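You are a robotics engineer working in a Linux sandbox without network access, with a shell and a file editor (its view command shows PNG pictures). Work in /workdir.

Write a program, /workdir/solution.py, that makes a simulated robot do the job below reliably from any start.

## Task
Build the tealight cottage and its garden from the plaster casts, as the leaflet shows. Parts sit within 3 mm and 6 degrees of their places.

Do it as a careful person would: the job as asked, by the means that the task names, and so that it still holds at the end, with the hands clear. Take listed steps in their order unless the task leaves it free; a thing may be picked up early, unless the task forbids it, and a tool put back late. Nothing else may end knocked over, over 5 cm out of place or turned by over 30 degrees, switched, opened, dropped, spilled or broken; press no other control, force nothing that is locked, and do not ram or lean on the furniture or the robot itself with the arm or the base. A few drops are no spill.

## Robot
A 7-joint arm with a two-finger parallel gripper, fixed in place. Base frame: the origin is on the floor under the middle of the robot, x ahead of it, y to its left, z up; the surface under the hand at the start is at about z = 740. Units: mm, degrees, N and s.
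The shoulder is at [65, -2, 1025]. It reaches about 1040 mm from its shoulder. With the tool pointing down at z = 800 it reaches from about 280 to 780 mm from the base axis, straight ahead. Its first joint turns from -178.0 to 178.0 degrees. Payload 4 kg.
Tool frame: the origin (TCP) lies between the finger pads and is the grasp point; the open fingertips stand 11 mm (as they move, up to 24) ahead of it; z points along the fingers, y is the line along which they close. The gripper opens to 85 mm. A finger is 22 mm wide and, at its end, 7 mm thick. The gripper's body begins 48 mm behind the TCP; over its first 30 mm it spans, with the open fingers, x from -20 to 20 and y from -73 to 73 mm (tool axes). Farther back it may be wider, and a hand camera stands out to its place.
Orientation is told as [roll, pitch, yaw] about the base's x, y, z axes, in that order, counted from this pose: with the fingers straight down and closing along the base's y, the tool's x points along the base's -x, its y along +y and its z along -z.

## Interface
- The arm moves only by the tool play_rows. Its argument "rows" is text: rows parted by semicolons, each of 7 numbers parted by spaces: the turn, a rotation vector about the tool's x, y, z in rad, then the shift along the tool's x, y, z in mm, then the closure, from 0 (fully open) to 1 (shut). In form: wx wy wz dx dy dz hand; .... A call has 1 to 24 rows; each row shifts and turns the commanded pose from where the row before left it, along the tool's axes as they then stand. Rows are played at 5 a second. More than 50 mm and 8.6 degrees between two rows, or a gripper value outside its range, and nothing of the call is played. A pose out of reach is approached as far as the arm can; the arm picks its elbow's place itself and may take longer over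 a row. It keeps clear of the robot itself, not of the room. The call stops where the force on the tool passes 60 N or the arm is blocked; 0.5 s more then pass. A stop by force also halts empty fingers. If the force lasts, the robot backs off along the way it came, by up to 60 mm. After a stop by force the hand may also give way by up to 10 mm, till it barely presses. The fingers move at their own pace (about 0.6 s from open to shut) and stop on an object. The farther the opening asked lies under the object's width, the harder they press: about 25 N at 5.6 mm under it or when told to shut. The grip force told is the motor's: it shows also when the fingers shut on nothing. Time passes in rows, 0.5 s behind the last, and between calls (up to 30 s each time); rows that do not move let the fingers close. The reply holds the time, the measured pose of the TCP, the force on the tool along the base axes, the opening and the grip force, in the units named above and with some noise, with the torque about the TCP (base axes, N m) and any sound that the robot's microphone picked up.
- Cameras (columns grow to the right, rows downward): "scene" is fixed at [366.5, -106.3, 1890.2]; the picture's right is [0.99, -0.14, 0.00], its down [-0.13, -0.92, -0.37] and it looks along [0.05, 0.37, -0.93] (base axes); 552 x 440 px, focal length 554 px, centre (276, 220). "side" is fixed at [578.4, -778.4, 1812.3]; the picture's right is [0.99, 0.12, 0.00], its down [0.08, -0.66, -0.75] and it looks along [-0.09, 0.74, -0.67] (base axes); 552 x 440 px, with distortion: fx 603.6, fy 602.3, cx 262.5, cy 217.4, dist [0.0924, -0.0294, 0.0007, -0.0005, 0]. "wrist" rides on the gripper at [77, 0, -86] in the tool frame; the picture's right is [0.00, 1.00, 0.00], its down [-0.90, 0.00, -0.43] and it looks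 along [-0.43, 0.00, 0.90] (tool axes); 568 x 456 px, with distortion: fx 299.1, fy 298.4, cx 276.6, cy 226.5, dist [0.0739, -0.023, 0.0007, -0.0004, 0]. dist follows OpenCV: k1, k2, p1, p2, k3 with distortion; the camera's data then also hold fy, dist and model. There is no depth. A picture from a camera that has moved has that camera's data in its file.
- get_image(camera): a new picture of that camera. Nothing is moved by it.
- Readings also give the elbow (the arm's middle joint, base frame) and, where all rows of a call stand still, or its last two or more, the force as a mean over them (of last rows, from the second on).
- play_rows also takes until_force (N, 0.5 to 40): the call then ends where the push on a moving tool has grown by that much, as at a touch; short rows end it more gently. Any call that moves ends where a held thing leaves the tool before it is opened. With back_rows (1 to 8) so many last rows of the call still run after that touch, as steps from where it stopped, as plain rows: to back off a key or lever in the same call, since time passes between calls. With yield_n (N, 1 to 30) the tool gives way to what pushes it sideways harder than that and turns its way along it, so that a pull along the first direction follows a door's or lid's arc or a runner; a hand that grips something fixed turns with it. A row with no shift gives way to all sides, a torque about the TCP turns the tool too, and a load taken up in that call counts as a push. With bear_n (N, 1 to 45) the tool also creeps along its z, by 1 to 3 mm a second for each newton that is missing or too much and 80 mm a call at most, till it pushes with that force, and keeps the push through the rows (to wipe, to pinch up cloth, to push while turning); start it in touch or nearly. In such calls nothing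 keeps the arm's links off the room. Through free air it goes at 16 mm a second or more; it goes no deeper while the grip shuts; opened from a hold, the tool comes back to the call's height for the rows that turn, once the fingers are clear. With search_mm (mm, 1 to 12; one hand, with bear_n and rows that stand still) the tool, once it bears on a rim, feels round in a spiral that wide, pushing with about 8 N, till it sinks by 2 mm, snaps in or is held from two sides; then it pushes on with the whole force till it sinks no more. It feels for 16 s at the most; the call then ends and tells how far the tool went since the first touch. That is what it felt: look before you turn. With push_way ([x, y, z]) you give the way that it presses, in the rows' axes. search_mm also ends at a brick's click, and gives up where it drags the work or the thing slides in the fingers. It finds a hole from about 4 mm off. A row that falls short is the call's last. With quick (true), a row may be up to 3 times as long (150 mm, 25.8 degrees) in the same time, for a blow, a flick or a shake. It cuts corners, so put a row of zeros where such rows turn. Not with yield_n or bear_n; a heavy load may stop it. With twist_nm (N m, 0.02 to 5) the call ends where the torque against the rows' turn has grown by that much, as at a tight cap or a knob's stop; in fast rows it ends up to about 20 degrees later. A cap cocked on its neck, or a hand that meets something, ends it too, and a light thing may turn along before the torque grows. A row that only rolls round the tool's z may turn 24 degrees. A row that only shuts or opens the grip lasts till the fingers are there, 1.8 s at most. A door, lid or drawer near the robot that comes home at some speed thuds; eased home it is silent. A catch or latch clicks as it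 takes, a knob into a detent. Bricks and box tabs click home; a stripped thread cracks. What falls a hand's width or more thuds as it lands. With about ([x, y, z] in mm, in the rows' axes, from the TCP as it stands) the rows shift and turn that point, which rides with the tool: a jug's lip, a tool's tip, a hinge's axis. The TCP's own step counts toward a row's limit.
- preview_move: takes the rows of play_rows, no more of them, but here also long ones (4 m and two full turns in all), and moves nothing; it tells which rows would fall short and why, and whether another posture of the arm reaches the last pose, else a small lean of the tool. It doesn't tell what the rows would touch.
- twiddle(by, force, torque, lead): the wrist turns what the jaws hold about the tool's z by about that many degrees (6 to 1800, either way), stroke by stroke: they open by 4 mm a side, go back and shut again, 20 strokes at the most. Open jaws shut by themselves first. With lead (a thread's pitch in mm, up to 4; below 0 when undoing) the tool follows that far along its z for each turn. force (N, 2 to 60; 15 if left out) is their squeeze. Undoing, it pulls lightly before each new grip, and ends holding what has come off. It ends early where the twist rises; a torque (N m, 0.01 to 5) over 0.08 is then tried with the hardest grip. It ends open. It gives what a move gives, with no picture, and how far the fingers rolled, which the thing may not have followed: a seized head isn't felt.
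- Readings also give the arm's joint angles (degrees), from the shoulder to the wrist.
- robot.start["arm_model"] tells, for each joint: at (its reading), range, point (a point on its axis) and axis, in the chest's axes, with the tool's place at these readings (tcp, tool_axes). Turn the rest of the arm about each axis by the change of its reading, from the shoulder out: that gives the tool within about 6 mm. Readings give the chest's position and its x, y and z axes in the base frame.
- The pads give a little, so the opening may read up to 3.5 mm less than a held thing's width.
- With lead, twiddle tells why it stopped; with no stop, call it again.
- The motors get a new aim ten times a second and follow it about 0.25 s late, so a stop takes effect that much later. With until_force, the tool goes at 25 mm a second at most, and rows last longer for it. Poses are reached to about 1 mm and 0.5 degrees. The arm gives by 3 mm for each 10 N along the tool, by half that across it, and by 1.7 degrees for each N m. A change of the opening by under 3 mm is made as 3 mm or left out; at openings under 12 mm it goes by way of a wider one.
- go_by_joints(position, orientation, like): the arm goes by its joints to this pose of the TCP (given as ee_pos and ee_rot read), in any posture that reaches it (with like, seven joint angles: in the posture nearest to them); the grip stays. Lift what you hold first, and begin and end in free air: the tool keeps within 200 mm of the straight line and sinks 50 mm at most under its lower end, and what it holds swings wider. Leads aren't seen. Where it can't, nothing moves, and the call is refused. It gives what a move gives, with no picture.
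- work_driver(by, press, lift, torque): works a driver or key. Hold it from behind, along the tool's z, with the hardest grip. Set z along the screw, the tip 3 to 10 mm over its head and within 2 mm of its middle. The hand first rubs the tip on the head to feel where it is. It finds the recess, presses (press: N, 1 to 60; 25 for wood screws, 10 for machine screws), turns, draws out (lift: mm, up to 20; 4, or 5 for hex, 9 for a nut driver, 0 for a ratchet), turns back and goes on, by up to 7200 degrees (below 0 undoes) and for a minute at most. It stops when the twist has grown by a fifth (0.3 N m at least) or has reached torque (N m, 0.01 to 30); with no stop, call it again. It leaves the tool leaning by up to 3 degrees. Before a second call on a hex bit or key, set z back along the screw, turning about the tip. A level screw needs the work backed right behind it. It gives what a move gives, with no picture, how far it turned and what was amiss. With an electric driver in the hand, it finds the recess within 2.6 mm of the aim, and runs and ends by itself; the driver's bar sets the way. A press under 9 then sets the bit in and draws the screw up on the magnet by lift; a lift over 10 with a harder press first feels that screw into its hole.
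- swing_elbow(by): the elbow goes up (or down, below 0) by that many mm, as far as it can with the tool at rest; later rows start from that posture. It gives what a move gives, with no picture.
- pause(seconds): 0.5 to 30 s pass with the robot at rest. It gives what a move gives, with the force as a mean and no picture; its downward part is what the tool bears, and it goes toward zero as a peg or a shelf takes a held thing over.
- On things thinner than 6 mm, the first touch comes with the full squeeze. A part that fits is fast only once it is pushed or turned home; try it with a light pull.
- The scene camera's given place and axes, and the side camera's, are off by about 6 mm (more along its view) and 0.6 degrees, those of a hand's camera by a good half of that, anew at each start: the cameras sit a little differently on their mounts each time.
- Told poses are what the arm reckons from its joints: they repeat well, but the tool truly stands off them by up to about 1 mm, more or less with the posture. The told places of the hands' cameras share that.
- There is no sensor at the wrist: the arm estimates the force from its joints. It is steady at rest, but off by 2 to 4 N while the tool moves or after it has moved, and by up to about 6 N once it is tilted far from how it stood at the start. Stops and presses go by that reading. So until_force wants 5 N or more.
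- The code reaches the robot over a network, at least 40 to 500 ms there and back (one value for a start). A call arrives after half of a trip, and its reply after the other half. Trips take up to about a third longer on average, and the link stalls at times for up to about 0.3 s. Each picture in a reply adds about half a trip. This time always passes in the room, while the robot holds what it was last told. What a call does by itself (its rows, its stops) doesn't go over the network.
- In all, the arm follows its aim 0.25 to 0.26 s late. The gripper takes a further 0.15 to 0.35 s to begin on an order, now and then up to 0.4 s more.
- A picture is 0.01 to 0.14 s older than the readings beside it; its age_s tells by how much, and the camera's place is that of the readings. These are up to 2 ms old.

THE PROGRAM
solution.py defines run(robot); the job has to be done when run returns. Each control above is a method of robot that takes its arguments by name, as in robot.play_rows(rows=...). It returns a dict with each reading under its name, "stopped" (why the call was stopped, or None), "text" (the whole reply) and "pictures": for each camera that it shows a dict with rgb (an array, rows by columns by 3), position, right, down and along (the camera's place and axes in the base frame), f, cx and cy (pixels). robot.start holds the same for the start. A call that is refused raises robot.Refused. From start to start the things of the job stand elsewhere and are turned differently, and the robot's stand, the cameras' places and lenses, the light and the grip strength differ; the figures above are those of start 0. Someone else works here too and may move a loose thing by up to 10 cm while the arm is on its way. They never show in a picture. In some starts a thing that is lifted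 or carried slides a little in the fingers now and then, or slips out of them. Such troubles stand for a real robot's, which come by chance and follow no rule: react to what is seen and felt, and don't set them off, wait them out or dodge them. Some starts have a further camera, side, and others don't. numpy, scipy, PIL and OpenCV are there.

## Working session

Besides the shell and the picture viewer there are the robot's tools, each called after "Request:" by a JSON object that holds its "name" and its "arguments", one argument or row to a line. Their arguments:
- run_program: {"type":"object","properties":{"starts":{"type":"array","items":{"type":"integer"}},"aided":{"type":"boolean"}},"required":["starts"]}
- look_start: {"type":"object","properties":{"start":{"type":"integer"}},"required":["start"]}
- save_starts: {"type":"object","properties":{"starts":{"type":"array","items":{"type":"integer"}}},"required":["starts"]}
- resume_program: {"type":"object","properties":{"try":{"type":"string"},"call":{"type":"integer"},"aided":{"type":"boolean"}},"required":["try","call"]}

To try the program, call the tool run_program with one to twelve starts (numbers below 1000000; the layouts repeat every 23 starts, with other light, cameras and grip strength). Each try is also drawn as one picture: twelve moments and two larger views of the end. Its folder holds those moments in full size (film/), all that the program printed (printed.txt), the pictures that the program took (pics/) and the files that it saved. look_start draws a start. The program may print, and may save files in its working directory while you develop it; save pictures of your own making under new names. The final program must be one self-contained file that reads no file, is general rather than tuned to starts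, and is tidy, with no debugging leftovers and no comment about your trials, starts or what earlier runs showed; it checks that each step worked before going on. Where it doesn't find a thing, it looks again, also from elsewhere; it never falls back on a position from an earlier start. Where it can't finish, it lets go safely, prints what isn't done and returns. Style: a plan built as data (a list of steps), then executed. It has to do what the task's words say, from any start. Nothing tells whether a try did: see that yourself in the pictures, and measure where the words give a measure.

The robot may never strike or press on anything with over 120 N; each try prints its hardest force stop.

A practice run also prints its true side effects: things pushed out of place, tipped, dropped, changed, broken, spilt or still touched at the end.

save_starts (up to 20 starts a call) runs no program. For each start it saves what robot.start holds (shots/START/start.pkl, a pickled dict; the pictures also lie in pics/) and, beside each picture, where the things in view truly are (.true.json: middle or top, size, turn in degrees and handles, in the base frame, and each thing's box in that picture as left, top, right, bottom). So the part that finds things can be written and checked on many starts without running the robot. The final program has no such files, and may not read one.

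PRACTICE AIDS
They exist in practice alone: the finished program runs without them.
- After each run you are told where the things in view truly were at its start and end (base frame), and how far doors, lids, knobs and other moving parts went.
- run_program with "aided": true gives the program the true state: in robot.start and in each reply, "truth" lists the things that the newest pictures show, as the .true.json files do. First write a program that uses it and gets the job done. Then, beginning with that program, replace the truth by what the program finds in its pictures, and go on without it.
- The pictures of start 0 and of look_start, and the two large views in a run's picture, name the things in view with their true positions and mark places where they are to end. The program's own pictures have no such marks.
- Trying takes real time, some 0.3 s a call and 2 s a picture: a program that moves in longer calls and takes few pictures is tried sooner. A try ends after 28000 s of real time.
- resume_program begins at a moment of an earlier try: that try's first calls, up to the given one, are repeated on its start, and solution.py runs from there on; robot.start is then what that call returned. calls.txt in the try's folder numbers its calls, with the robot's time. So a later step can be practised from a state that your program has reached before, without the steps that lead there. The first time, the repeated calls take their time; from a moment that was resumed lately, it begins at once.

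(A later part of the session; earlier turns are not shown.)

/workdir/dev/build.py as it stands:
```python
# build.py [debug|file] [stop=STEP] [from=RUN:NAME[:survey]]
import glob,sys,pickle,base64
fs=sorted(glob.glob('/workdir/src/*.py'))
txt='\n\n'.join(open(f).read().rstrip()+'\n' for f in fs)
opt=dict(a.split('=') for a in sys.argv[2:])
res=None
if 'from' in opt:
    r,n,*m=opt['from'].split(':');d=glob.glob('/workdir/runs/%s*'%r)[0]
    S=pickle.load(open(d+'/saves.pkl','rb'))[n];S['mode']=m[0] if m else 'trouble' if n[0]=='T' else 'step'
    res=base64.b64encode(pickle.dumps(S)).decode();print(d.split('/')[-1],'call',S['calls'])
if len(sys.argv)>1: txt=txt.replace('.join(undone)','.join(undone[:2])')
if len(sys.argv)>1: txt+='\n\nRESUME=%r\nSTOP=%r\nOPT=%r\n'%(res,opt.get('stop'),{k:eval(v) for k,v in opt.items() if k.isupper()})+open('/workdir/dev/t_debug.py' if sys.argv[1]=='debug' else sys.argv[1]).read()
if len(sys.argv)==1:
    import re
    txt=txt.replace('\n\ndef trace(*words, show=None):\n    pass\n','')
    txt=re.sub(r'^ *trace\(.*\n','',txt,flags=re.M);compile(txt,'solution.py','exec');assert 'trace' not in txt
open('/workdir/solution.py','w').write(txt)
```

```bash
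cd /workdir && sed -n 301,560p src/g_build.py; cat dev/t_debug.py
```

```text
        self.check_hold(arm.look())
        return move, final

    def check_hold(self, view):
        """Measures how the part sits between the fingers, and returns its pose in the tool's frame."""
        held, others, readings = self.held, self.bodies([view], self.held), []
        if not self.arm.carries:
            raise Trouble("the part has slipped out of the fingers")
        downs = [0] + [np.degrees(np.arctan2(-T[2, 0], -T[2, 2])) for T in (held.taken_at, view.tool)]
        for doubt, (merit, slip) in zip((0, 0.14, 0.27), slips(view, held.shape, held.T, held.grasp.contact, downs, others)):
            support, T, _ = locate(held.kind, view.tool @ slip @ held.T, [view], [0.3, 0.3, 0.2, 0.3, 0.2, 0.3], others,
                                   (4, 2.5, 2, 2), view.tool @ shift(*held.grasp.contact))
            readings.append((merit + support - doubt, support, slip, T))
            if readings[-1][0] > 1.1:
                break
        merit, support, slip, T = max(readings, key=lambda reading: reading[0])
        trace("hold" if np.allclose(slip, np.eye(4)) else "hold SLID", round(support, 2), np.round([r[0] for r in readings], 2), offset(np.eye(4), slip)[::2].round(1), offset(view.tool @ slip @ held.T, T), show=(view, held.shape, T, others))
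        if support > 0.38:
            held.T = slip @ held.T
            if held.steady and self.arm.holds(held.grasp.width):
                return inv(view.tool) @ T
        raise Unsteady("it has shifted in the fingers")

    def base_shows(self, views, reaches=(6, 3, 2, 2)):
        """Whether the base shows where it was last seen; if so, its pose is brought up to date."""
        support, T, _ = locate(BASE, self.base.T, views, [2, 2, 0.7, 0.15, 0.15, 1], self.bodies(views, self.base), reaches)
        trace("base", round(support, 2), offset(self.base.T, T).round(2))
        if support > 0.5:
            self.base.T = T
        return support > 0.5

    def sight(self, step, turned):
        """Looks at the held part and its place. Returns the tool's pose that seats it."""
        view = self.arm.look()
        hold = self.check_hold(view)
        if not self.base_shows([view]):
            raise Lost(self.base)
        place = self.base.T @ step.place
        if step.guides:
            tops, moves = [], []
            for name in step.guides:
                guide = self.standing()[name]
                support, T, _ = locate(guide.kind, guide.T, [view], [0.4, 0.4, 0.1, 0.2, 0.2, 0.7], self.bodies([view], guide), (3, 2, 2))
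                top = (0, 0, guide.shape.corners[:, 2].max() - 7)
                nominal = apply(self.base.T @ STEPS[name].place, top)
                tops.append(nominal)
                moves.append((apply(T, top) - nominal) * (1, 1, 0))
                trace("guide", name, round(support, 2), (moves[-1] @ self.base.T[:3, :3]).round(2), show=(view, guide.shape, T, self.bodies([view], guide)))
            between = tops[-1] - tops[0]
            yaw = wrap(heading(between + moves[-1] - moves[0]) - heading(between))
            place = shift(*np.mean(moves, axis=0)) @ pose(place[:3, 3], spin((0, 0, yaw)) @ place[:3, :3])
        return place @ turned @ inv(hold)

    def insert(self, step, move):
        """Carries the held part to its place and lets it down into it."""
        arm, way = self.arm, (self.base.T @ step.place)[:3, :3] @ step.way
        turned = inv(self.base.T @ step.place) @ move.target
        self.travel(shift(*way * (step.depth + 15)) @ move.target @ inv(self.held.T))
        corners = step.kind.shape.corners
        low, high = corners[corners[:, 2] < 1].min(0), corners[corners[:, 2] < 1].max(0)
        outline = [(x, y, z) for z in (0, step.depth) for x in (low[0], high[0]) for y in (low[1], high[1])]
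        tipped = np.tan(np.radians(lean(turned)))
        weights, drop = np.repeat([1, 0.15], 4), max(step.depth - 2 / max(tipped, 0.01), 0)
        near_enough = drop + np.clip(step.depth - 4.5, 1.5, 7)
        for attempt in range(4):
            for looks in range(6):
                seat, points = self.sight(step, turned), apply(self.held.T, outline)
                gate = shift(*way * (step.depth + GATE)) @ seat
                miss = (apply(arm.pose, points[:4]) - apply(gate, points[:4])).mean(0)
                trace("miss", (miss @ self.base.T[:3, :3]).round(2), offset(gate, arm.pose)[3:].round(2), "stray %.2f" % stray(arm.pose, gate, points, weights, way))
                aim = arm.nearest(gate, points, weights, way)
                now, best = (stray(T, gate, points, weights, way) for T in (arm.pose, aim))
                if abs(miss @ way) < 1.1 and now < max(best + 0.06, 0.2 + 0.03 * looks):
                    break
                arm.move(line(arm.pose, shift(*way * 2) @ aim, 6) + [shift(*way) @ aim, aim], rest=2)
            start, left = arm.pose, (arm.pose[:3, 3] - seat[:3, 3]) @ way - max(drop, 0.4)
            depths = sorted({*np.arange(1, min(left, 5.5)), *np.arange(8, left - 6, 4), *np.arange(left, max(left - 4.5, 5.5), -1), left})
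            stopped = arm.play([shift(*-way * depth) @ start for depth in depths], rest=1, until_force=TOUCH)
            miss = (apply(arm.pose, points[:4]) - apply(seat, points[:4])).mean(0)
            trace("pressed", stopped, arm.force, miss @ self.base.T[:3, :3], "depth", step.depth)
            if attempt and miss @ way > max(near_enough, step.depth - 4):
                stopped = arm.play([], rest=2, bear_n=TOUCH, search_mm=2, push_way=(-way @ arm.pose[:3, :3]).tolist())
                miss = (apply(arm.pose, points[:4]) - apply(seat, points[:4])).mean(0)
                trace("felt", stopped, arm.force, miss @ self.base.T[:3, :3], "depth", step.depth)
            if miss @ way < near_enough:
                return
            arm.move(line(arm.pose, shift(*way * (step.depth + GATE + 2 - miss @ way)) @ arm.pose, 6), rest=2)
        raise Trouble("it does not go in")

    def set_down(self, target):
        """Stands the held part on the table or in a slot of the rack."""
        arm, kind = self.arm, self.held.kind
        self.travel(shift(z=28) @ target @ inv(self.held.T))
        with contextlib.suppress(Unsteady):
            self.check_hold(arm.look())
        for aside in (0, 1, -1, 0) if kind in RACKED else (0,):
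            tool = target @ shift(y=aside) @ inv(self.held.T)
            arm.move(line(arm.pose, shift(z=26) @ tool, 6))
            arm.play([shift(z=z) @ tool for z in np.r_[24:4:-2, 4:-2.5:-0.7]], rest=1, until_force=TOUCH)
            trace("down", (arm.pose - tool)[:3, 3], arm.force)
            if arm.pose[2, 3] < tool[2, 3] + 7:
                break
        self.let_go()
        return Thing(kind, target)

    def put_back(self):
        """Sets the held part down where it was taken, or else wherever the hand has room."""
        arm, held, room = self.arm, self.held, self.room()
        kind, part = held.kind, Thing(held.kind, arm.pose @ held.T)
        grasp = Grasp(kind, inv(held.T), held.grasp.width, held.grasp.contact)

        def suiting(poses):
            return Station(arm, room, poses, 40 * UP, 45).suit(grasp)[1] if poses else None

        origin = held.taken_at @ held.first
        if np.linalg.norm((origin - self.base.T)[:2, 3]) > BASE.shape.radius and suiting([origin]) is not None:
            self.set_down(origin)
            return held.was
        spot = self.free_spot(part, room)
        poses = [spot @ turn(z=yaw) @ rest for rest in kind.rests for yaw in range(0, 360, 30)]
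        as_held = pose(spot[:3, 3] - apply(pose(rotation=part.T[:3, :3]), kind.shape.corners).min(0) * UP, part.T[:3, :3])
        return self.set_down(next((T for T in map(suiting, (self.free_slots(kind), poses[:12], poses)) if T is not None), as_held))

    def let_go(self):
        """Opens the hand and draws it back."""
        arm = self.arm
        thing = Thing(self.held.kind, arm.pose @ self.held.T)
        arm.jaws(self.held.grasp.opening)
        self.held = None
        arm.move(line(arm.pose, self.hover(thing, arm.pose, 70), 15), rest=2)

    def sits(self, step, views):
        """Whether a part shows in its place. If it shows beside it or turned wrongly, it counts as loose again."""
        place = Thing(step.kind, self.base.T @ step.place)
        others = self.bodies(views, place)
        fits = [locate(step.kind, T, views, [1.5, 1.5, 1.5, 1.5, 1.5, 2], others, (5, 3, 2, 2)) for T in lookalikes(step.kind, place.T)]
        support, T, _ = surest(fits) if surest(fits).evidence > fits[0].evidence + 5 else fits[0]
        miss = offset(place.T, T)
        trace("verify", step.name, round(support, 2), miss.round(2), np.round([f.evidence for f in fits]), show=(views[-1], place.shape, T, others))
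        if support > 0.45 and np.linalg.norm(miss[:3]) < 2.5 and np.linalg.norm(miss[3:]) < 5:
            return True
        if support > 0.6:
            self.loose.append(Thing(step.kind, T))
        return False

    def carry_out(self, step):
        for _ in range(6):
            parts = [thing for thing in self.loose if thing.kind is step.kind]
            if not parts:
                raise Trouble("no such part was found")
            in_the_way = [thing for thing in parts if np.linalg.norm((thing.T - self.base.T @ step.place)[:3, 3]) < 20]
            try:
                move, final = self.take(min(in_the_way or parts, key=lambda thing: self.next_move(thing, step)[0]), step)
                if not final:
                    self.loose.append(self.set_down(move.target))
                    continue
                self.insert(step, move)
            except Unsteady as trouble:
                print(f"{step.name}: {trouble}.")
                trace("UNSTEADY")
                self.loose.append(self.put_back())
                continue
            self.let_go()
            views, known = [self.arm.look()], len(self.loose)
            if not self.base_shows(views):
                raise Lost(self.base)
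            if self.sits(step, views):
                self.built[step] = step.place
                return
            if len(self.loose) == known:
                break
        raise Trouble("it does not sit in its place")

    def free_hand(self):
        """Sets down whatever the hand still holds, and leaves it open."""
        arm = self.arm
        arm.play([], rest=3)
        if self.held and arm.carries:
            arm.play(line(arm.pose, shift(z=30) @ arm.pose, 10))
            with contextlib.suppress(Trouble):
                self.put_back()
        if self.held and arm.carries:
            arm.play(line(arm.pose, shift(z=TABLE - arm.pose[2, 3]) @ arm.pose, 5), until_force=TOUCH)
        self.held = None
        arm.jaws(min(arm.opening + JAW_PLAY, WIDEST))

    def see_through(self, step):
        """Carries out a step; after a mishap it takes stock anew and tries again."""
        for attempt in range(ATTEMPTS):
            try:
                if attempt:
                    self.free_hand()
                    self.survey()
                return self.carry_out(step)
            except (Trouble, self.robot.Refused) as trouble:
                print(f"{step.name}: {trouble}.")
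                trace("TROUBLE", trouble)
        raise Trouble(f"the {step.name} could not be set")

    def inspect(self):
        """Looks the cottage over. Returns the steps whose parts show to be out of place, and counts them as undone.

        The outermost parts tell of those that they cover and rest on.
        """
        views = self.look_round(self.base.centre + 50 * UP, 280, 4)
        if not self.base_shows(views):
            self.survey()
            views = self.look_round(self.base.centre + 50 * UP, 280, 4)
        faulty = []
        for step, thing in zip(list(self.built), self.standing().values()):
            shown = sum(view.edges_of(*thing.body, self.bodies([view], thing))[3].sum() for view in views)
            trace("shown", step.name, round(shown))
            if step.kind in OUTERMOST and shown > 40 and not self.sits(step, views):
                faulty.append(step)
        for step in faulty:
            del self.built[step]
        return faulty

    def retire(self):
        """Frees the hand and lifts it clear of the work."""
        for action in (self.free_hand, self.rise):
            with contextlib.suppress(Trouble, self.robot.Refused):
                action()


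class Lost(Trouble):
    """A thing is not where it was last seen."""

    def __init__(self, thing):
        super().__init__(f"the {thing.kind.name} is not where it was")
        self.thing = thing


def surest(sightings):
    return max(sightings, key=lambda sighting: sighting.evidence)


def likest(kind, T, other):
    """Of the poses in which a part looks the same, the one nearest to another pose."""
    return min((T @ turn(z=angle) for angle in kind.turns), key=lambda same: np.linalg.norm(offset(same, other)[3:]))


def lacking(kinds, things):
    return list((Counter(kinds) - Counter(thing.kind for thing in things)).elements())


def run(robot):
    builder = Builder(robot)
    try:
        builder.arm.gauge_strength()
        builder.survey()
        for step in PLAN:
            builder.see_through(step)
        for step in builder.inspect():
            builder.see_through(step)
    except (Trouble, robot.Refused) as trouble:
        print(f"Stopping: {trouble}.")
    builder.retire()
    undone = [step.name for step in PLAN if step not in builder.built]
    print("Not done: " + ", ".join(undone) + "." if undone else "The cottage and its garden are built.")
def _debug():
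    import pickle,time,traceback,base64
    global trace,run
    np.set_printoptions(precision=2,suppress=True,linewidth=200,legacy='1.25')
    calls=[];log=[];lines=[];shows=[];state={'calls':0};saves={}
    KINDS={k.name:k for k in PARTS+[BASE,RACK]}
    look=Arm.look
    def mylook(self):
        v=look(self);v.index=len(log);log.append(('v',cv2.imencode('.png',v.rgb)[1],v.told,v.opening));return v
    Arm.look=mylook
    def pack(t): return t and (t.kind and t.kind.name,t.T,None if t.kind else t.shape.corners)
    def unpack(p): return p and (Thing(KINDS[p[0]],p[1]) if p[0] else Thing(None,p[1],Shape([Solid(p[2])])))
    def save(name):
        b=state['b']
        saves[name]=dict(calls=state['calls'],base=pack(b.base),rack=pack(b.rack),loose=[pack(t) for t in b.loose],clutter=[pack(t) for t in b.clutter],
            built={s.name:T for s,T in b.built.items()},corr=b.arm.correction,bias=b.arm.bias,table=b.table,outline=b.outline,closure=b.arm.closure,strength=b.arm.strength,
            scene=state['scene'],hold=b.held and (pack(b.held.was),(b.held.grasp.tool,b.held.grasp.width,b.held.grasp.contact),b.held.first,b.held.taken_at,b.held.T),step=state.get('step'))
    init=Builder.__init__
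    def myinit(self,robot):
        if RESUME:
            S=pickle.loads(base64.b64decode(RESUME));state['calls']=S['calls'];state['first']=S['step']
            robot.start['pictures']=dict(robot.start.get('pictures') or {},**S['scene'])
        state['scene']={k:dict(v) for k,v in robot.start['pictures'].items()}
        init(self,robot);state['b']=self
        if RESUME:
            self.base,self.rack=unpack(S['base']),unpack(S['rack']);self.loose=[unpack(p) for p in S['loose']];self.clutter=[unpack(p) for p in S['clutter']]
            self.built={STEPS[n]:T for n,T in S['built'].items()};self.arm.correction=S['corr'];self.table=S['table'];self.calibrated=True;self.arm.closure=S['closure']
            self.arm.bias=S['bias']
            h=S.get('hold') or S.get('held') and ((S['held'][0],S['taken']@S['held'][1],None),S['grasp'][1:],S['held'][1],S['taken'],S['held'][1])
            if h: self.held=Held(unpack(h[0]),Grasp(KINDS[h[0][0]],*h[1]),h[2],h[3]);self.held.T=h[4]
            self.arm.strength=S.get('strength',25);self.arm.gauge_strength=lambda:None
            survey=self.survey
            def first(): 
                self.survey=survey
                if S['mode']=='trouble': self.free_hand();survey()
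                if S['mode']=='survey': survey()
            self.survey=first
    Builder.__init__=myinit
    see=Builder.see_through
    def mysee(self,step):
        if step in self.built: return
        state['step']=step.name;save(step.name);lines.append('STEP %s @%d'%(step.name,state['calls']));see(self,step)
        if step.name==STOP: raise KeyboardInterrupt
    Builder.see_through=mysee
    def trace(*w,show=None):
        tag=''
        if w[0]=='STEP': return
        if w[0]=='TROUBLE':
            n='T%d'%sum(k[0]=='T' for k in saves);save(n);w=w+(n,'@%d'%state['calls'])
        if show:
            v,shape,T,others=show;tag='[%d/%d] '%(len(shows),v.index)
            shows.append((v.index,v.edges_of(shape,T,others)[1],str(w[0]),T))
        lines.append(tag+' '.join(str(x) for x in w))
    class Counted:
        def __init__(self,robot): self.r=robot;self.start=dict(robot.start);self.Refused=robot.Refused
        def __getattr__(self,n):
            f=getattr(self.r,n)
            def g(**k):
                state['calls']+=1;r=f(**k);state['clock']=r.get('clock')
                t=r.get('text','');calls.append((n,k,{a:b for a,b in r.items() if a!='pictures'}))
                extra=[l for l in t.split('\n') if 'sound' in l or 'heard' in l or 'thud' in l]
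                if extra: lines.append('SOUND @%d '%state['calls']+' '.join(extra))
                if r.get('stopped') and 'as much as was asked' not in r['stopped']: lines.append('STOP @%d '%state['calls']+r['stopped'])
                return r
            return g
    real=run
    def run(robot):
        t0=time.process_time()
        try: real(Counted(robot))
        except KeyboardInterrupt: pass
        except Exception:
            lines.append(traceback.format_exc());print('CRASH',lines[-1][-120:])
        b=state['b']
        print('built',len(b.built),'N',b.arm.strength,'presses',sum(l.startswith('pressed') for l in lines))
        open('trace.txt','w').write('\n'.join(lines)+'\ncpu %.0f\n'%(time.process_time()-t0))
        pickle.dump((log,{k:v for k,v in state['scene']['wrist'].items() if k!='rgb'}),open('log.pkl','wb'))
        pickle.dump((shows,b.arm.correction),open('shows.pkl','wb'));pickle.dump(calls,open('calls.pkl','wb'));pickle.dump(saves,open('saves.pkl','wb'))
_debug()
if 'BIAS' in OPT:
    _sight=Builder.sight
    def _biased(self,step,turned):
        a=np.radians(137*PLAN.index(step));return shift(np.cos(a)*OPT['BIAS'],np.sin(a)*OPT['BIAS'],0)@_sight(self,step,turned)
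    Builder.sight=_biased
```

```bash
cd /workdir && python3 dev/build.py debug && tail -c 600 solution.py && grep -n "^OPT" solution.py; cat dev/ev.sh dev/tr.sh
```

```text
))
        open('trace.txt','w').write('\n'.join(lines)+'\ncpu %.0f\n'%(time.process_time()-t0))
        pickle.dump((log,{k:v for k,v in state['scene']['wrist'].items() if k!='rgb'}),open('log.pkl','wb'))
        pickle.dump((shows,b.arm.correction),open('shows.pkl','wb'));pickle.dump(calls,open('calls.pkl','wb'));pickle.dump(saves,open('saves.pkl','wb'))
_debug()
if 'BIAS' in OPT:
    _sight=Builder.sight
    def _biased(self,step,turned):
        a=np.radians(137*PLAN.index(step));return shift(np.cos(a)*OPT['BIAS'],np.sin(a)*OPT['BIAS'],0)@_sight(self,step,turned)
    Builder.sight=_biased
1889:OPT={}
#!/bin/bash
# events of all runs with this number
for d in /workdir/runs/$1*; do b=$(basename $d); echo "== $b"; /workdir/dev/tr.sh $b | sed 's/  */ /g; s/\[ /[/g; s/ \]/]/g' | awk '/^STEP/{s=$0;n=0} /^pressed/{n++} /^(TROUBLE|SOUND|STOP|SLID|UNSTEADY|felt|Traceback|cpu)/||/hold SLID/||(/^pressed/&&n>1)||(/^grasp/&&($NF>0||$(NF-1)>0)){if(s)print s; s=""; print "   " substr($0,1,130)}'; done
#!/bin/bash
cat /workdir/runs/$1/trace.txt | sed 's/stopped in row/row/; s/: the force on the tool changed by as much as was asked; the commanded pose now lies on the row.s line, as far along as the tool got//; s/  */ /g; s/\[ /[/g; s/ \]/]/g'
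```

Request:
{"name": "run_program", "arguments": {
  "starts": [19,20,21,22,23,25,27,29]
}}

```text
start 19: the program ran to its end; ended at 1301 s after 745 calls; force stops 0; side effects: none; picture: runs/030_start19/film.png
truly, at the start (base frame, mm): garden base middle [353.0, 249.0, 748.0], turned 130.0 degrees; battery tealight middle [706.0, -16.0, 757.0], turned -82.0 degrees; corner post middle [220.0, 555.0, 776.0], turned 167.0 degrees; corner post middle [135.0, 540.0, 776.0], turned 145.0 degrees; corner post middle [51.0, 468.0, 776.0], turned -20.0 degrees; corner post middle [185.0, 695.0, 776.0], turned -150.0 degrees; picket fence middle [204.0, 359.0, 764.0], turned -38.0 degrees; picket fence middle [229.0, 390.0, 764.0], turned -38.0 degrees; side wall middle [253.0, 422.0, 776.0], turned -38.0 degrees; side wall middle [278.0, 453.0, 776.0], turned -38.0 degrees; door wall middle [303.0, 485.0, 776.0], turned -38.0 degrees; window wall middle [327.0, 517.0, 776.0], turned -38.0 degrees; cottage gable middle [451.0, 536.0, 770.0], turned -140.0 degrees; roof slab middle [546.0, 338.0, 754.0], turned -89.0 degrees; chimney pot middle [769.0, 52.0, 752.0], turned -99.0 degrees; potted fir middle [656.0, 127.0, 769.0], turned -127.0 degrees
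truly, at the end (base frame, mm): garden base middle [353.0, 249.0, 748.0], turned 130.0 degrees; battery tealight middle [336.0, 235.0, 767.0], turned 49.0 degrees; corner post middle [329.0, 292.0, 783.0], turned -140.0 degrees; corner post middle [392.0, 218.0, 783.0], turned 130.0 degrees; corner post middle [280.0, 250.0, 783.0], turned -49.0 degrees; corner post middle [343.0, 177.0, 783.0], turned 41.0 degrees; picket fence middle [376.0, 326.0, 764.0], turned -49.0 degrees; picket fence middle [433.0, 259.0, 764.0], turned -50.0 degrees; side wall middle [305.0, 271.0, 784.0], turned 41.0 degrees; side wall middle [367.0, 198.0, 784.0], turned 40.0 degrees; door wall middle [361.0, 255.0, 784.0], turned -50.0 degrees; window wall middle [312.0, 213.0, 784.0], turned -50.0 degrees; cottage gable middle [367.0, 198.0, 842.0], turned -50.0 degrees; roof slab middle [310.0, 213.0, 842.0], turned -50.0 degrees; chimney pot middle [305.0, 271.0, 873.0], turned -103.0 degrees; potted fir middle [429.0, 211.0, 777.0], turned -42.0 degrees
The cottage and its garden are built.
built 20 N 29.4 presses 20

start 20: the program ran to its end; ended at 1339 s after 828 calls; force stops 0; side effects: none; picture: runs/030_start20/film.png
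truly, at the start (base frame, mm): garden base middle [594.0, 180.0, 748.0], turned -89.0 degrees; battery tealight middle [694.0, -245.0, 757.0], turned 27.0 degrees; corner post middle [464.0, 524.0, 776.0], turned -157.0 degrees; corner post middle [521.0, 645.0, 776.0], turned 123.0 degrees; corner post middle [394.0, 185.0, 776.0], turned 150.0 degrees; corner post middle [453.0, 454.0, 776.0], turned 97.0 degrees; picket fence middle [390.0, 363.0, 764.0], turned -92.0 degrees; picket fence middle [430.0, 361.0, 764.0], turned -92.0 degrees; side wall middle [470.0, 359.0, 776.0], turned -92.0 degrees; side wall middle [510.0, 358.0, 776.0], turned -92.0 degrees; door wall middle [550.0, 356.0, 776.0], turned -92.0 degrees; window wall middle [590.0, 354.0, 776.0], turned -92.0 degrees; cottage gable middle [689.0, 404.0, 770.0], turned 72.0 degrees; roof slab middle [611.0, -14.0, 754.0], turned 128.0 degrees; chimney pot middle [617.0, -190.0, 752.0], turned -88.0 degrees; potted fir middle [428.0, -291.0, 769.0], turned -127.0 degrees
truly, at the end (base frame, mm): garden base middle [594.0, 180.0, 748.0], turned -89.0 degrees; battery tealight middle [617.0, 181.0, 767.0], turned 28.0 degrees; corner post middle [586.0, 132.0, 783.0], turned 1.0 degrees; corner post middle [649.0, 229.0, 783.0], turned -180.0 degrees; corner post middle [650.0, 133.0, 783.0], turned 91.0 degrees; corner post middle [585.0, 228.0, 783.0], turned -89.0 degrees; picket fence middle [528.0, 135.0, 764.0], turned -89.0 degrees; picket fence middle [527.0, 223.0, 764.0], turned -89.0 degrees; side wall middle [618.0, 132.0, 784.0], turned -179.0 degrees; side wall middle [616.0, 228.0, 784.0], turned 1.0 degrees; door wall middle [585.0, 180.0, 784.0], turned -89.0 degrees; window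 wall middle [650.0, 181.0, 784.0], turned -89.0 degrees; cottage gable middle [618.0, 132.0, 842.0], turned 91.0 degrees; roof slab middle [651.0, 181.0, 842.0], turned 91.0 degrees; chimney pot middle [618.0, 132.0, 873.0], turned -74.0 degrees; potted fir middle [563.0, 102.0, 777.0], turned -126.0 degrees
back right post: it has shifted in the fingers.
back slab: the arm stopped: stopped in row 8: the held thing left the tool; the commanded pose is now the measured one.
back slab: it has shifted in the fingers.
The cottage and its garden are built.
built 20 N 29.9 presses 20

start 21: the program ran to its end; ended at 1344 s after 612 calls; force stops 0; side effects: none; picture: runs/030_start21/film.png
truly, at the start (base frame, mm): garden base middle [455.0, 351.0, 748.0], turned -78.0 degrees; battery tealight middle [667.0, 41.0, 757.0], turned -148.0 degrees; corner post middle [251.0, 303.0, 776.0], turned 109.0 degrees; corner post middle [52.0, 508.0, 776.0], turned -154.0 degrees; corner post middle [136.0, 653.0, 776.0], turned 148.0 degrees; corner post middle [259.0, 729.0, 776.0], turned -173.0 degrees; picket fence middle [172.0, 376.0, 764.0], turned -41.0 degrees; picket fence middle [199.0, 406.0, 764.0], turned -41.0 degrees; side wall middle [225.0, 436.0, 776.0], turned -41.0 degrees; side wall middle [252.0, 466.0, 776.0], turned -41.0 degrees; door wall middle [278.0, 496.0, 776.0], turned -41.0 degrees; window wall middle [305.0, 526.0, 776.0], turned -41.0 degrees; cottage gable middle [106.0, 530.0, 770.0], turned -116.0 degrees; roof slab middle [690.0, 164.0, 754.0], turned -50.0 degrees; chimney pot middle [444.0, 83.0, 752.0], turned -160.0 degrees; potted fir middle [566.0, 24.0, 769.0], turned 134.0 degrees
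truly, at the end (base frame, mm): garden base middle [455.0, 351.0, 748.0], turned -78.0 degrees; battery tealight middle [477.0, 356.0, 767.0], turned -147.0 degrees; corner post middle [519.0, 316.0, 783.0], turned 102.0 degrees; corner post middle [436.0, 396.0, 783.0], turned -78.0 degrees; corner post middle [457.0, 302.0, 783.0], turned 12.0 degrees; corner post middle [499.0, 409.0, 783.0], turned -168.0 degrees; picket fence middle [172.0, 376.0, 764.0], turned -41.0 degrees; picket fence middle [199.0, 406.0, 764.0], turned -41.0 degrees; side wall middle [225.0, 436.0, 776.0], turned -41.0 degrees; side wall middle [252.0, 466.0, 776.0], turned -41.0 degrees; door wall middle [275.0, 493.0, 776.0], turned -41.0 degrees; window wall middle [270.0, 518.0, 790.0], turned -65.0 degrees; cottage gable middle [106.0, 530.0, 770.0], turned -116.0 degrees; roof slab middle [690.0, 164.0, 754.0], turned -50.0 degrees; chimney pot middle [444.0, 83.0, 752.0], turned -160.0 degrees; potted fir middle [566.0, 24.0, 769.0], turned 134.0 degrees
window wall: the arm stopped: stopped in row 6: the held thing left the tool; the commanded pose is now the measured one.
Looking again: no window wall, door wall in sight.
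window wall: no grasp suits it.
window wall: no grasp suits it.
Looking again: no window wall, door wall in sight.
Looking again: no window wall in sight.
window wall: no grasp suits it.
Looking again: no window wall, door wall in sight.
window wall: no grasp suits it.
window wall: no grasp suits it.
Stopping: the window wall could not be set.
Not done: window wall, left wall.
built 5 N 21.8 presses 5

start 22: the program ran to its end; ended at 1690 s after 785 calls; force stops 0; side effects: none; picture: runs/030_start22/film.png
truly, at the start (base frame, mm): garden base middle [441.0, 295.0, 748.0], turned -70.0 degrees; battery tealight middle [599.0, 168.0, 757.0], turned 50.0 degrees; corner post middle [487.0, 544.0, 776.0], turned -12.0 degrees; corner post middle [150.0, 698.0, 776.0], turned -22.0 degrees; corner post middle [466.0, 501.0, 776.0], turned -65.0 degrees; corner post middle [166.0, 535.0, 776.0], turned 173.0 degrees; picket fence middle [184.0, 346.0, 764.0], turned -40.0 degrees; picket fence middle [210.0, 376.0, 764.0], turned -40.0 degrees; side wall middle [236.0, 407.0, 776.0], turned -40.0 degrees; side wall middle [262.0, 437.0, 776.0], turned -40.0 degrees; door wall middle [288.0, 468.0, 776.0], turned -40.0 degrees; window wall middle [314.0, 498.0, 776.0], turned -40.0 degrees; cottage gable middle [68.0, 509.0, 770.0], turned 131.0 degrees; roof slab middle [710.0, -68.0, 754.0], turned -139.0 degrees; chimney pot middle [865.0, 94.0, 752.0], turned 148.0 degrees; potted fir middle [637.0, -28.0, 769.0], turned 102.0 degrees
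truly, at the end (base frame, mm): garden base middle [441.0, 295.0, 748.0], turned -70.0 degrees; battery tealight middle [463.0, 303.0, 767.0], turned 56.0 degrees; corner post middle [449.0, 247.0, 783.0], turned 20.0 degrees; corner post middle [477.0, 359.0, 783.0], turned -160.0 degrees; corner post middle [510.0, 269.0, 783.0], turned 111.0 degrees; corner post middle [416.0, 338.0, 783.0], turned -70.0 degrees; picket fence middle [393.0, 231.0, 764.0], turned 110.0 degrees; picket fence middle [364.0, 314.0, 764.0], turned 110.0 degrees; side wall middle [480.0, 258.0, 784.0], turned -160.0 degrees; side wall middle [446.0, 348.0, 784.0], turned -160.0 degrees; door wall middle [433.0, 293.0, 784.0], turned 110.0 degrees; window wall middle [493.0, 314.0, 784.0], turned 110.0 degrees; cottage gable middle [480.0, 258.0, 842.0], turned -70.0 degrees; roof slab middle [495.0, 315.0, 842.0], turned 110.0 degrees; chimney pot middle [480.0, 258.0, 873.0], turned 138.0 degrees; potted fir middle [384.0, 357.0, 777.0], turned -58.0 degrees
front right post: the arm stopped: stopped in row 8: the held thing left the tool; the commanded pose is now the measured one.
front right post: it has shifted in the fingers.
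The cottage and its garden are built.
built 20 N 33.3 presses 20

start 23: the program ran to its end; ended at 1475 s after 757 calls; force stops 0; side effects: none; picture: runs/030_start23/film.png
truly, at the start (base frame, mm): garden base middle [398.0, 271.0, 748.0], turned -106.0 degrees; battery tealight middle [620.0, 233.0, 757.0], turned -88.0 degrees; corner post middle [326.0, 112.0, 776.0], turned -40.0 degrees; corner post middle [250.0, 188.0, 776.0], turned 152.0 degrees; corner post middle [526.0, 398.0, 776.0], turned -84.0 degrees; corner post middle [74.0, 480.0, 776.0], turned 148.0 degrees; picket fence middle [180.0, 322.0, 764.0], turned -45.0 degrees; picket fence middle [209.0, 350.0, 764.0], turned -45.0 degrees; side wall middle [237.0, 378.0, 776.0], turned -45.0 degrees; side wall middle [265.0, 407.0, 776.0], turned -45.0 degrees; door wall middle [293.0, 435.0, 776.0], turned -45.0 degrees; window wall middle [322.0, 463.0, 776.0], turned -45.0 degrees; cottage gable middle [-9.0, 564.0, 770.0], turned -60.0 degrees; roof slab middle [801.0, 61.0, 754.0], turned -47.0 degrees; chimney pot middle [569.0, 205.0, 752.0], turned -111.0 degrees; potted fir middle [576.0, 1.0, 769.0], turned -29.0 degrees
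truly, at the end (base frame, mm): garden base middle [398.0, 271.0, 748.0], turned -106.0 degrees; battery tealight middle [420.0, 263.0, 767.0], turned -90.0 degrees; corner post middle [464.0, 301.0, 783.0], turned 164.0 degrees; corner post middle [437.0, 209.0, 783.0], turned 74.0 degrees; corner post middle [402.0, 319.0, 783.0], turned -106.0 degrees; corner post middle [375.0, 227.0, 783.0], turned -16.0 degrees; picket fence middle [321.0, 247.0, 764.0], turned 74.0 degrees; picket fence middle [346.0, 331.0, 764.0], turned 74.0 degrees; side wall middle [433.0, 310.0, 784.0], turned -16.0 degrees; side wall middle [407.0, 218.0, 784.0], turned -16.0 degrees; door wall middle [389.0, 273.0, 784.0], turned 74.0 degrees; window wall middle [451.0, 255.0, 784.0], turned 74.0 degrees; cottage gable middle [433.0, 311.0, 842.0], turned 74.0 degrees; roof slab middle [452.0, 255.0, 842.0], turned 74.0 degrees; chimney pot middle [407.0, 217.0, 873.0], turned -110.0 degrees; potted fir middle [388.0, 355.0, 777.0], turned -44.0 degrees
left wall: the arm stopped: stopped in row 8: the held thing left the tool; the commanded pose is now the measured one.
The cottage and its garden are built.
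built 20 N 19.6 presses 21

start 25: the program ran to its end; ended at 1214 s after 593 calls; force stops 0; side effects: none; picture: runs/030_start25/film.png
truly, at the start (base frame, mm): garden base middle [481.0, -57.0, 748.0], turned -93.0 degrees; battery tealight middle [708.0, -441.0, 757.0], turned -3.0 degrees; corner post middle [619.0, 311.0, 776.0], turned -164.0 degrees; corner post middle [375.0, 259.0, 776.0], turned 58.0 degrees; corner post middle [372.0, 451.0, 776.0], turned -170.0 degrees; corner post middle [647.0, -3.0, 776.0], turned 59.0 degrees; picket fence middle [394.0, 159.0, 764.0], turned -95.0 degrees; picket fence middle [434.0, 155.0, 764.0], turned -95.0 degrees; side wall middle [474.0, 151.0, 776.0], turned -95.0 degrees; side wall middle [514.0, 148.0, 776.0], turned -95.0 degrees; door wall middle [554.0, 144.0, 776.0], turned -95.0 degrees; window wall middle [594.0, 140.0, 776.0], turned -95.0 degrees; cottage gable middle [485.0, 308.0, 770.0], turned 167.0 degrees; roof slab middle [399.0, -376.0, 754.0], turned -129.0 degrees; chimney pot middle [607.0, -170.0, 752.0], turned 168.0 degrees; potted fir middle [729.0, -293.0, 769.0], turned -111.0 degrees
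truly, at the end (base frame, mm): garden base middle [481.0, -57.0, 748.0], turned -93.0 degrees; battery tealight middle [504.0, -58.0, 767.0], turned 130.0 degrees; corner post middle [474.0, -8.0, 783.0], turned -93.0 degrees; corner post middle [533.0, -107.0, 783.0], turned 87.0 degrees; corner post middle [469.0, -104.0, 783.0], turned -3.0 degrees; corner post middle [538.0, -11.0, 783.0], turned 177.0 degrees; picket fence middle [411.0, -97.0, 764.0], turned 87.0 degrees; picket fence middle [416.0, -9.0, 764.0], turned -93.0 degrees; side wall middle [501.0, -106.0, 784.0], turned 177.0 degrees; side wall middle [507.0, -9.0, 784.0], turned 177.0 degrees; door wall middle [472.0, -56.0, 784.0], turned -93.0 degrees; window wall middle [535.0, -60.0, 784.0], turned -93.0 degrees; cottage gable middle [506.0, -10.0, 842.0], turned 87.0 degrees; roof slab middle [470.0, -56.0, 842.0], turned -93.0 degrees; chimney pot middle [501.0, -106.0, 873.0], turned 165.0 degrees; potted fir middle [444.0, -133.0, 777.0], turned -55.0 degrees
The cottage and its garden are built.
built 20 N 21.3 presses 20

start 27: the program ran to its end; ended at 1236 s after 748 calls; force stops 0; side effects: none; picture: runs/030_start27/film.png
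truly, at the start (base frame, mm): garden base middle [465.0, 303.0, 748.0], turned -52.0 degrees; battery tealight middle [806.0, 150.0, 757.0], turned -179.0 degrees; corner post middle [244.0, 695.0, 776.0], turned -8.0 degrees; corner post middle [187.0, 514.0, 776.0], turned -107.0 degrees; corner post middle [368.0, 215.0, 776.0], turned -104.0 degrees; corner post middle [479.0, 517.0, 776.0], turned 118.0 degrees; picket fence middle [231.0, 370.0, 764.0], turned -47.0 degrees; picket fence middle [260.0, 397.0, 764.0], turned -47.0 degrees; side wall middle [290.0, 425.0, 776.0], turned -47.0 degrees; side wall middle [319.0, 452.0, 776.0], turned -47.0 degrees; door wall middle [348.0, 479.0, 776.0], turned -47.0 degrees; window wall middle [378.0, 506.0, 776.0], turned -47.0 degrees; cottage gable middle [258.0, 596.0, 770.0], turned 143.0 degrees; roof slab middle [499.0, 56.0, 754.0], turned 144.0 degrees; chimney pot middle [665.0, -63.0, 752.0], turned 149.0 degrees; potted fir middle [661.0, 251.0, 769.0], turned -31.0 degrees
truly, at the end (base frame, mm): garden base middle [465.0, 303.0, 748.0], turned -52.0 degrees; battery tealight middle [483.0, 317.0, 767.0], turned -49.0 degrees; corner post middle [479.0, 375.0, 783.0], turned -142.0 degrees; corner post middle [428.0, 334.0, 783.0], turned -52.0 degrees; corner post middle [538.0, 299.0, 783.0], turned 129.0 degrees; corner post middle [488.0, 259.0, 783.0], turned 39.0 degrees; picket fence middle [440.0, 226.0, 764.0], turned 129.0 degrees; picket fence middle [385.0, 296.0, 764.0], turned -51.0 degrees; side wall middle [454.0, 355.0, 784.0], turned 39.0 degrees; side wall middle [514.0, 279.0, 784.0], turned -141.0 degrees; door wall middle [458.0, 297.0, 784.0], turned -51.0 degrees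; window wall middle [508.0, 336.0, 784.0], turned -52.0 degrees; cottage gable middle [514.0, 279.0, 842.0], turned 128.0 degrees; roof slab middle [458.0, 296.0, 842.0], turned -51.0 degrees; chimney pot middle [454.0, 355.0, 873.0], turned 144.0 degrees; potted fir middle [488.0, 221.0, 777.0], turned -39.0 degrees
The cottage and its garden are built.
built 20 N 32.6 presses 20

start 29: the program ran to its end; ended at 2004 s after 1242 calls; force stops 0; side effects: none; picture: runs/030_start29/film.png
truly, at the start (base frame, mm): garden base middle [467.0, 315.0, 748.0], turned -101.0 degrees; battery tealight middle [614.0, 14.0, 757.0], turned -51.0 degrees; corner post middle [168.0, 589.0, 776.0], turned 151.0 degrees; corner post middle [178.0, 498.0, 776.0], turned -56.0 degrees; corner post middle [211.0, 563.0, 776.0], turned 97.0 degrees; corner post middle [591.0, 435.0, 776.0], turned 83.0 degrees; picket fence middle [244.0, 381.0, 764.0], turned -45.0 degrees; picket fence middle [272.0, 409.0, 764.0], turned -45.0 degrees; side wall middle [301.0, 438.0, 776.0], turned -45.0 degrees; side wall middle [329.0, 466.0, 776.0], turned -45.0 degrees; door wall middle [357.0, 495.0, 776.0], turned -45.0 degrees; window wall middle [385.0, 523.0, 776.0], turned -45.0 degrees; cottage gable middle [152.0, 703.0, 770.0], turned 60.0 degrees; roof slab middle [565.0, 118.0, 754.0], turned -28.0 degrees; chimney pot middle [812.0, 58.0, 752.0], turned 146.0 degrees; potted fir middle [704.0, -48.0, 769.0], turned 43.0 degrees
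truly, at the end (base frame, mm): garden base middle [467.0, 315.0, 748.0], turned -101.0 degrees; battery tealight middle [490.0, 311.0, 767.0], turned -45.0 degrees; corner post middle [467.0, 364.0, 783.0], turned -101.0 degrees; corner post middle [512.0, 258.0, 783.0], turned 79.0 degrees; corner post middle [449.0, 270.0, 783.0], turned -11.0 degrees; corner post middle [530.0, 352.0, 783.0], turned 169.0 degrees; picket fence middle [393.0, 285.0, 764.0], turned 79.0 degrees; picket fence middle [410.0, 371.0, 764.0], turned 79.0 degrees; side wall middle [480.0, 264.0, 784.0], turned -11.0 degrees; side wall middle [499.0, 357.0, 784.0], turned 169.0 degrees; door wall middle [458.0, 317.0, 784.0], turned -101.0 degrees; window wall middle [521.0, 304.0, 784.0], turned 79.0 degrees; cottage gable middle [499.0, 358.0, 842.0], turned 79.0 degrees; roof slab middle [523.0, 304.0, 842.0], turned 79.0 degrees; chimney pot middle [480.0, 263.0, 873.0], turned 150.0 degrees; potted fir middle [449.0, 398.0, 777.0], turned 32.0 degrees
window wall: the arm stopped: stopped in row 7: the held thing left the tool; the commanded pose is now the measured one.
right wall: the arm stopped: stopped in row 8: the held thing left the tool; the commanded pose is now the measured one.
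right fir: the base is not where it was.
Looking again: there is no place to look from.
Looking again: there is no place to look from.
Looking again: there is no place to look from.
right fir: no such part was found.
Looking again: there is no place to look from.
Looking again: there is no place to look from.
Looking again: there is no place to look from.
right fir: no such part was found.
Looking again: there is no place to look from.
Looking again: there is no place to look from.
Looking again: there is no place to look from.
right fir: no such part was found.
Looking again: there is no place to look from.
Looking again: there is no place to look from.
Looking again: there is no place to look from.
right fir: no such part was found.
Looking again: there is no place to look from.
Looking again: there is no place to look from.
Looking again: there is no place to look from.
right fir: no such part was found.
Stopping: the right fir could not be set.
Not done: right fir.
built 19 N 24.0 presses 19
```

```bash
cd /workdir && dev/ev.sh 030 | cut -c1-150
```

```text
== 030_start19
STEP right wall @296
   [79/82] hold SLID 0.98 [1.08 1.21] [-0. 1.2 0.] [-0.14 -0.24 -0.03 -0.07 0.01 0.01]
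STEP back slab @461
   grasp True 2.2 22 lean 40 2 tips 0 38
STEP front slab @514
   grasp True 2.0 22 lean 30 8 tips 0 38
STEP right fir @710
   cpu 122
== 030_start20
STEP back right post @155
   [33/53] hold SLID 0.49 [0.13 0.51 0.34] [-0.3 17. 0.] [0.08 0.05 -0.01 0.03 -0.03 0.03]
   UNSTEADY
STEP door wall @352
   [104/102] hold SLID 0.92 [0.62 1.08 0.97] [0. 6.2 0.] [-0.02 -0.13 -0.02 -0.04 -0.02 0.08]
STEP left gable @392
   [116/108] hold SLID 0.8 [0.78 0.89 0.76] [0. 1. 0.] [-0.08 -0.05 0.02 -0.04 0.2 -0.16]
STEP right gable @417
   [130/116] hold SLID 0.8 [0.7 0.9 0.77] [-0.3 2. 0.] [0.04 0.09 -0.11 0.01 -0.09 0.2]
STEP back slab @482
   STOP @495 row 8: the held thing left the tool; the commanded pose is now the measured one
   TROUBLE the arm stopped: row 8: the held thing left the tool; the commanded pose is now the measured one T0 @495
   grasp True 1.9 22 lean 30 8 tips 0 38
   [180/158] hold SLID 0.85 [0.14 0.69 0.98] [-1.6 2. 5.] [-0.01 0.2 -0.12 0.02 -0.04 0.09]
   UNSTEADY
   grasp True 1.9 22 lean 30 8 tips 0 38
STEP front slab @615
   grasp True 1.9 22 lean 30 8 tips 0 38
STEP right fir @791
   cpu 142
== 030_start21
STEP window wall @215
   STOP @229 row 6: the held thing left the tool; the commanded pose is now the measured one
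   TROUBLE the arm stopped: row 6: the held thing left the tool; the commanded pose is now the measured one T0 @229
   TROUBLE no grasp suits it T1 @321
   TROUBLE no grasp suits it T2 @357
   TROUBLE no grasp suits it T3 @481
   TROUBLE no grasp suits it T4 @572
   TROUBLE no grasp suits it T5 @608
   cpu 228
== 030_start22
STEP front right post @113
   STOP @126 row 8: the held thing left the tool; the commanded pose is now the measured one
   TROUBLE the arm stopped: row 8: the held thing left the tool; the commanded pose is now the measured one T0 @126
   [24/59] hold SLID 0.61 [0.36 0.58 0.42] [0. 11.8 0.] [-0.01 0.1 0.01 0.03 -0.01 0.02]
   UNSTEADY
STEP left wall @313
   [66/97] hold SLID 0.97 [0.98 1.14] [0. 3.2 0.] [0.04 -0.18 0.02 0.06 -0.01 0.09]
STEP door wall @390
   [99/114] hold SLID 0.9 [0.64 1.07 0.98] [-0. 7. 0.] [-0.02 0.16 0.01 -0.01 0.01 0.24]
STEP back slab @519
   grasp True 2.9 22 lean 10 28 tips 0 38
STEP front slab @559
   grasp True 2.2 22 lean 40 2 tips 0 38
STEP left fence @652
   [242/187] hold SLID 0.73 [0.37 0.79 0.73] [0. 4.5 0.] [0.2 -0.05 -0.03 0.01 0.04 -0.05]
STEP right fir @747
   cpu 161
== 030_start23
STEP left wall @228
   STOP @238 row 8: the held thing left the tool; the commanded pose is now the measured one
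   TROUBLE the arm stopped: row 8: the held thing left the tool; the commanded pose is now the measured one T0 @238
STEP right wall @313
   grasp True 0.4 6.85 lean 11 0 tips 11 0
STEP back slab @447
   [179/150] hold SLID 0.92 [0.82 0.89 0.92] [0.2 1.2 -2.] [-0.03 0.06 -0.11 -0.01 0.02 -0.04]
   grasp True 1.9 22 lean 30 8 tips 0 38
   [205/162] hold SLID 0.88 [1.04 1.06 0.86] [-0.1 1. 0.] [0.07 0.17 -0.1 0.04 -0.13 0.07]
   pressed None [0.4 4.3 -1.2] [-0.21 -0.48 1.48] depth 8
STEP front slab @536
   grasp True 1.9 22 lean 30 8 tips 0 38
   [215/168] hold SLID 0.82 [0.48 0.92 0.97] [-2.8 4.4 2.] [0.11 0.09 -0.01 0.02 -0.08 0.04]
STEP left fence @628
   [267/197] hold SLID 0.83 [0.73 0.87 0.57] [0. 1.5 0.] [0.14 0.1 -0.04 0.08 -0.08 0.05]
STEP right fir @715
   cpu 152
== 030_start25
STEP ridge @342
   grasp True 4.9 15.7 lean 12 10 tips 4 0
STEP back slab @374
   grasp True 2.2 22 lean 10 28 tips 0 38
STEP front slab @399
   grasp True 1.9 22 lean 30 8 tips 0 38
STEP right fence @496
   [190/149] hold SLID 0.67 [0.6 0.65 0.52] [0. 0.8 0.] [0.02 0.03 0.01 -0. -0. -0.01]
STEP right fir @553
   cpu 122
== 030_start27
STEP left gable @350
   STOP @359 row 1: the held thing left the tool; the commanded pose is now the measured one
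STEP ridge @413
   grasp True 4.3 15.7 lean 4 0 tips 4 0
STEP back slab @454
   grasp True 2.9 22 lean 30 8 tips 0 38
STEP front slab @487
   grasp True 1.9 22 lean 30 8 tips 0 38
STEP left chimney pot @536
   [213/150] hold SLID 0.86 [0.92 0.95 0.82] [0. 0.2 0.] [-0.08 0.15 0.01 0.05 0.01 -0.]
STEP right fir @711
   cpu 140
== 030_start29
STEP tealight @52
   [3/21] hold SLID 0.72 [0.3 0.76 0.63] [-0. 4.7 0.] [-0.03 -0.16 -0.03 -0.03 0. -0.]
STEP back left post @154
   [32/50] hold SLID 0.68 [0.48 0.75 0.62] [0. 2.2 0.] [0.15 0.07 0. 0.03 0.03 -0.]
STEP window wall @188
   STOP @201 row 7: the held thing left the tool; the commanded pose is now the measured one
   TROUBLE the arm stopped: row 7: the held thing left the tool; the commanded pose is now the measured one T0 @201
   grasp True 0.2 6.85 lean 8 0 tips 8 0
   [57/83] hold SLID 0.87 [0.91 0.93 0.72] [-0. 2.7 0.] [0.11 0.1 0.02 0.15 -0.03 -0.21]
STEP right wall @311
   STOP @321 row 8: the held thing left the tool; the commanded pose is now the measured one
   TROUBLE the arm stopped: row 8: the held thing left the tool; the commanded pose is now the measured one T1 @321
STEP ridge @492
   [161/157] hold SLID 0.9 [0.86 1.03 0.9] [0. -1. 0.] [0.04 0.16 0.02 -0.02 -0.02 -0.5]
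STEP back slab @523
   grasp True 2.2 22 lean 30 8 tips 0 38
STEP front slab @558
   [209/181] hold SLID 0.93 [0.59 0.81 0.96] [-0.6 3.3 -3.5] [-0.05 0.26 0.05 0. -0.06 -0.48]
   grasp True 2.6 22 lean 20 18 tips 0 38
STEP right fir @762
   TROUBLE the base is not where it was T2 @777
   TROUBLE no such part was found T3 @875
   TROUBLE no such part was found T4 @966
   TROUBLE no such part was found T5 @1057
   TROUBLE no such part was found T6 @1148
   TROUBLE no such part was found T7 @1238
   cpu 195
```

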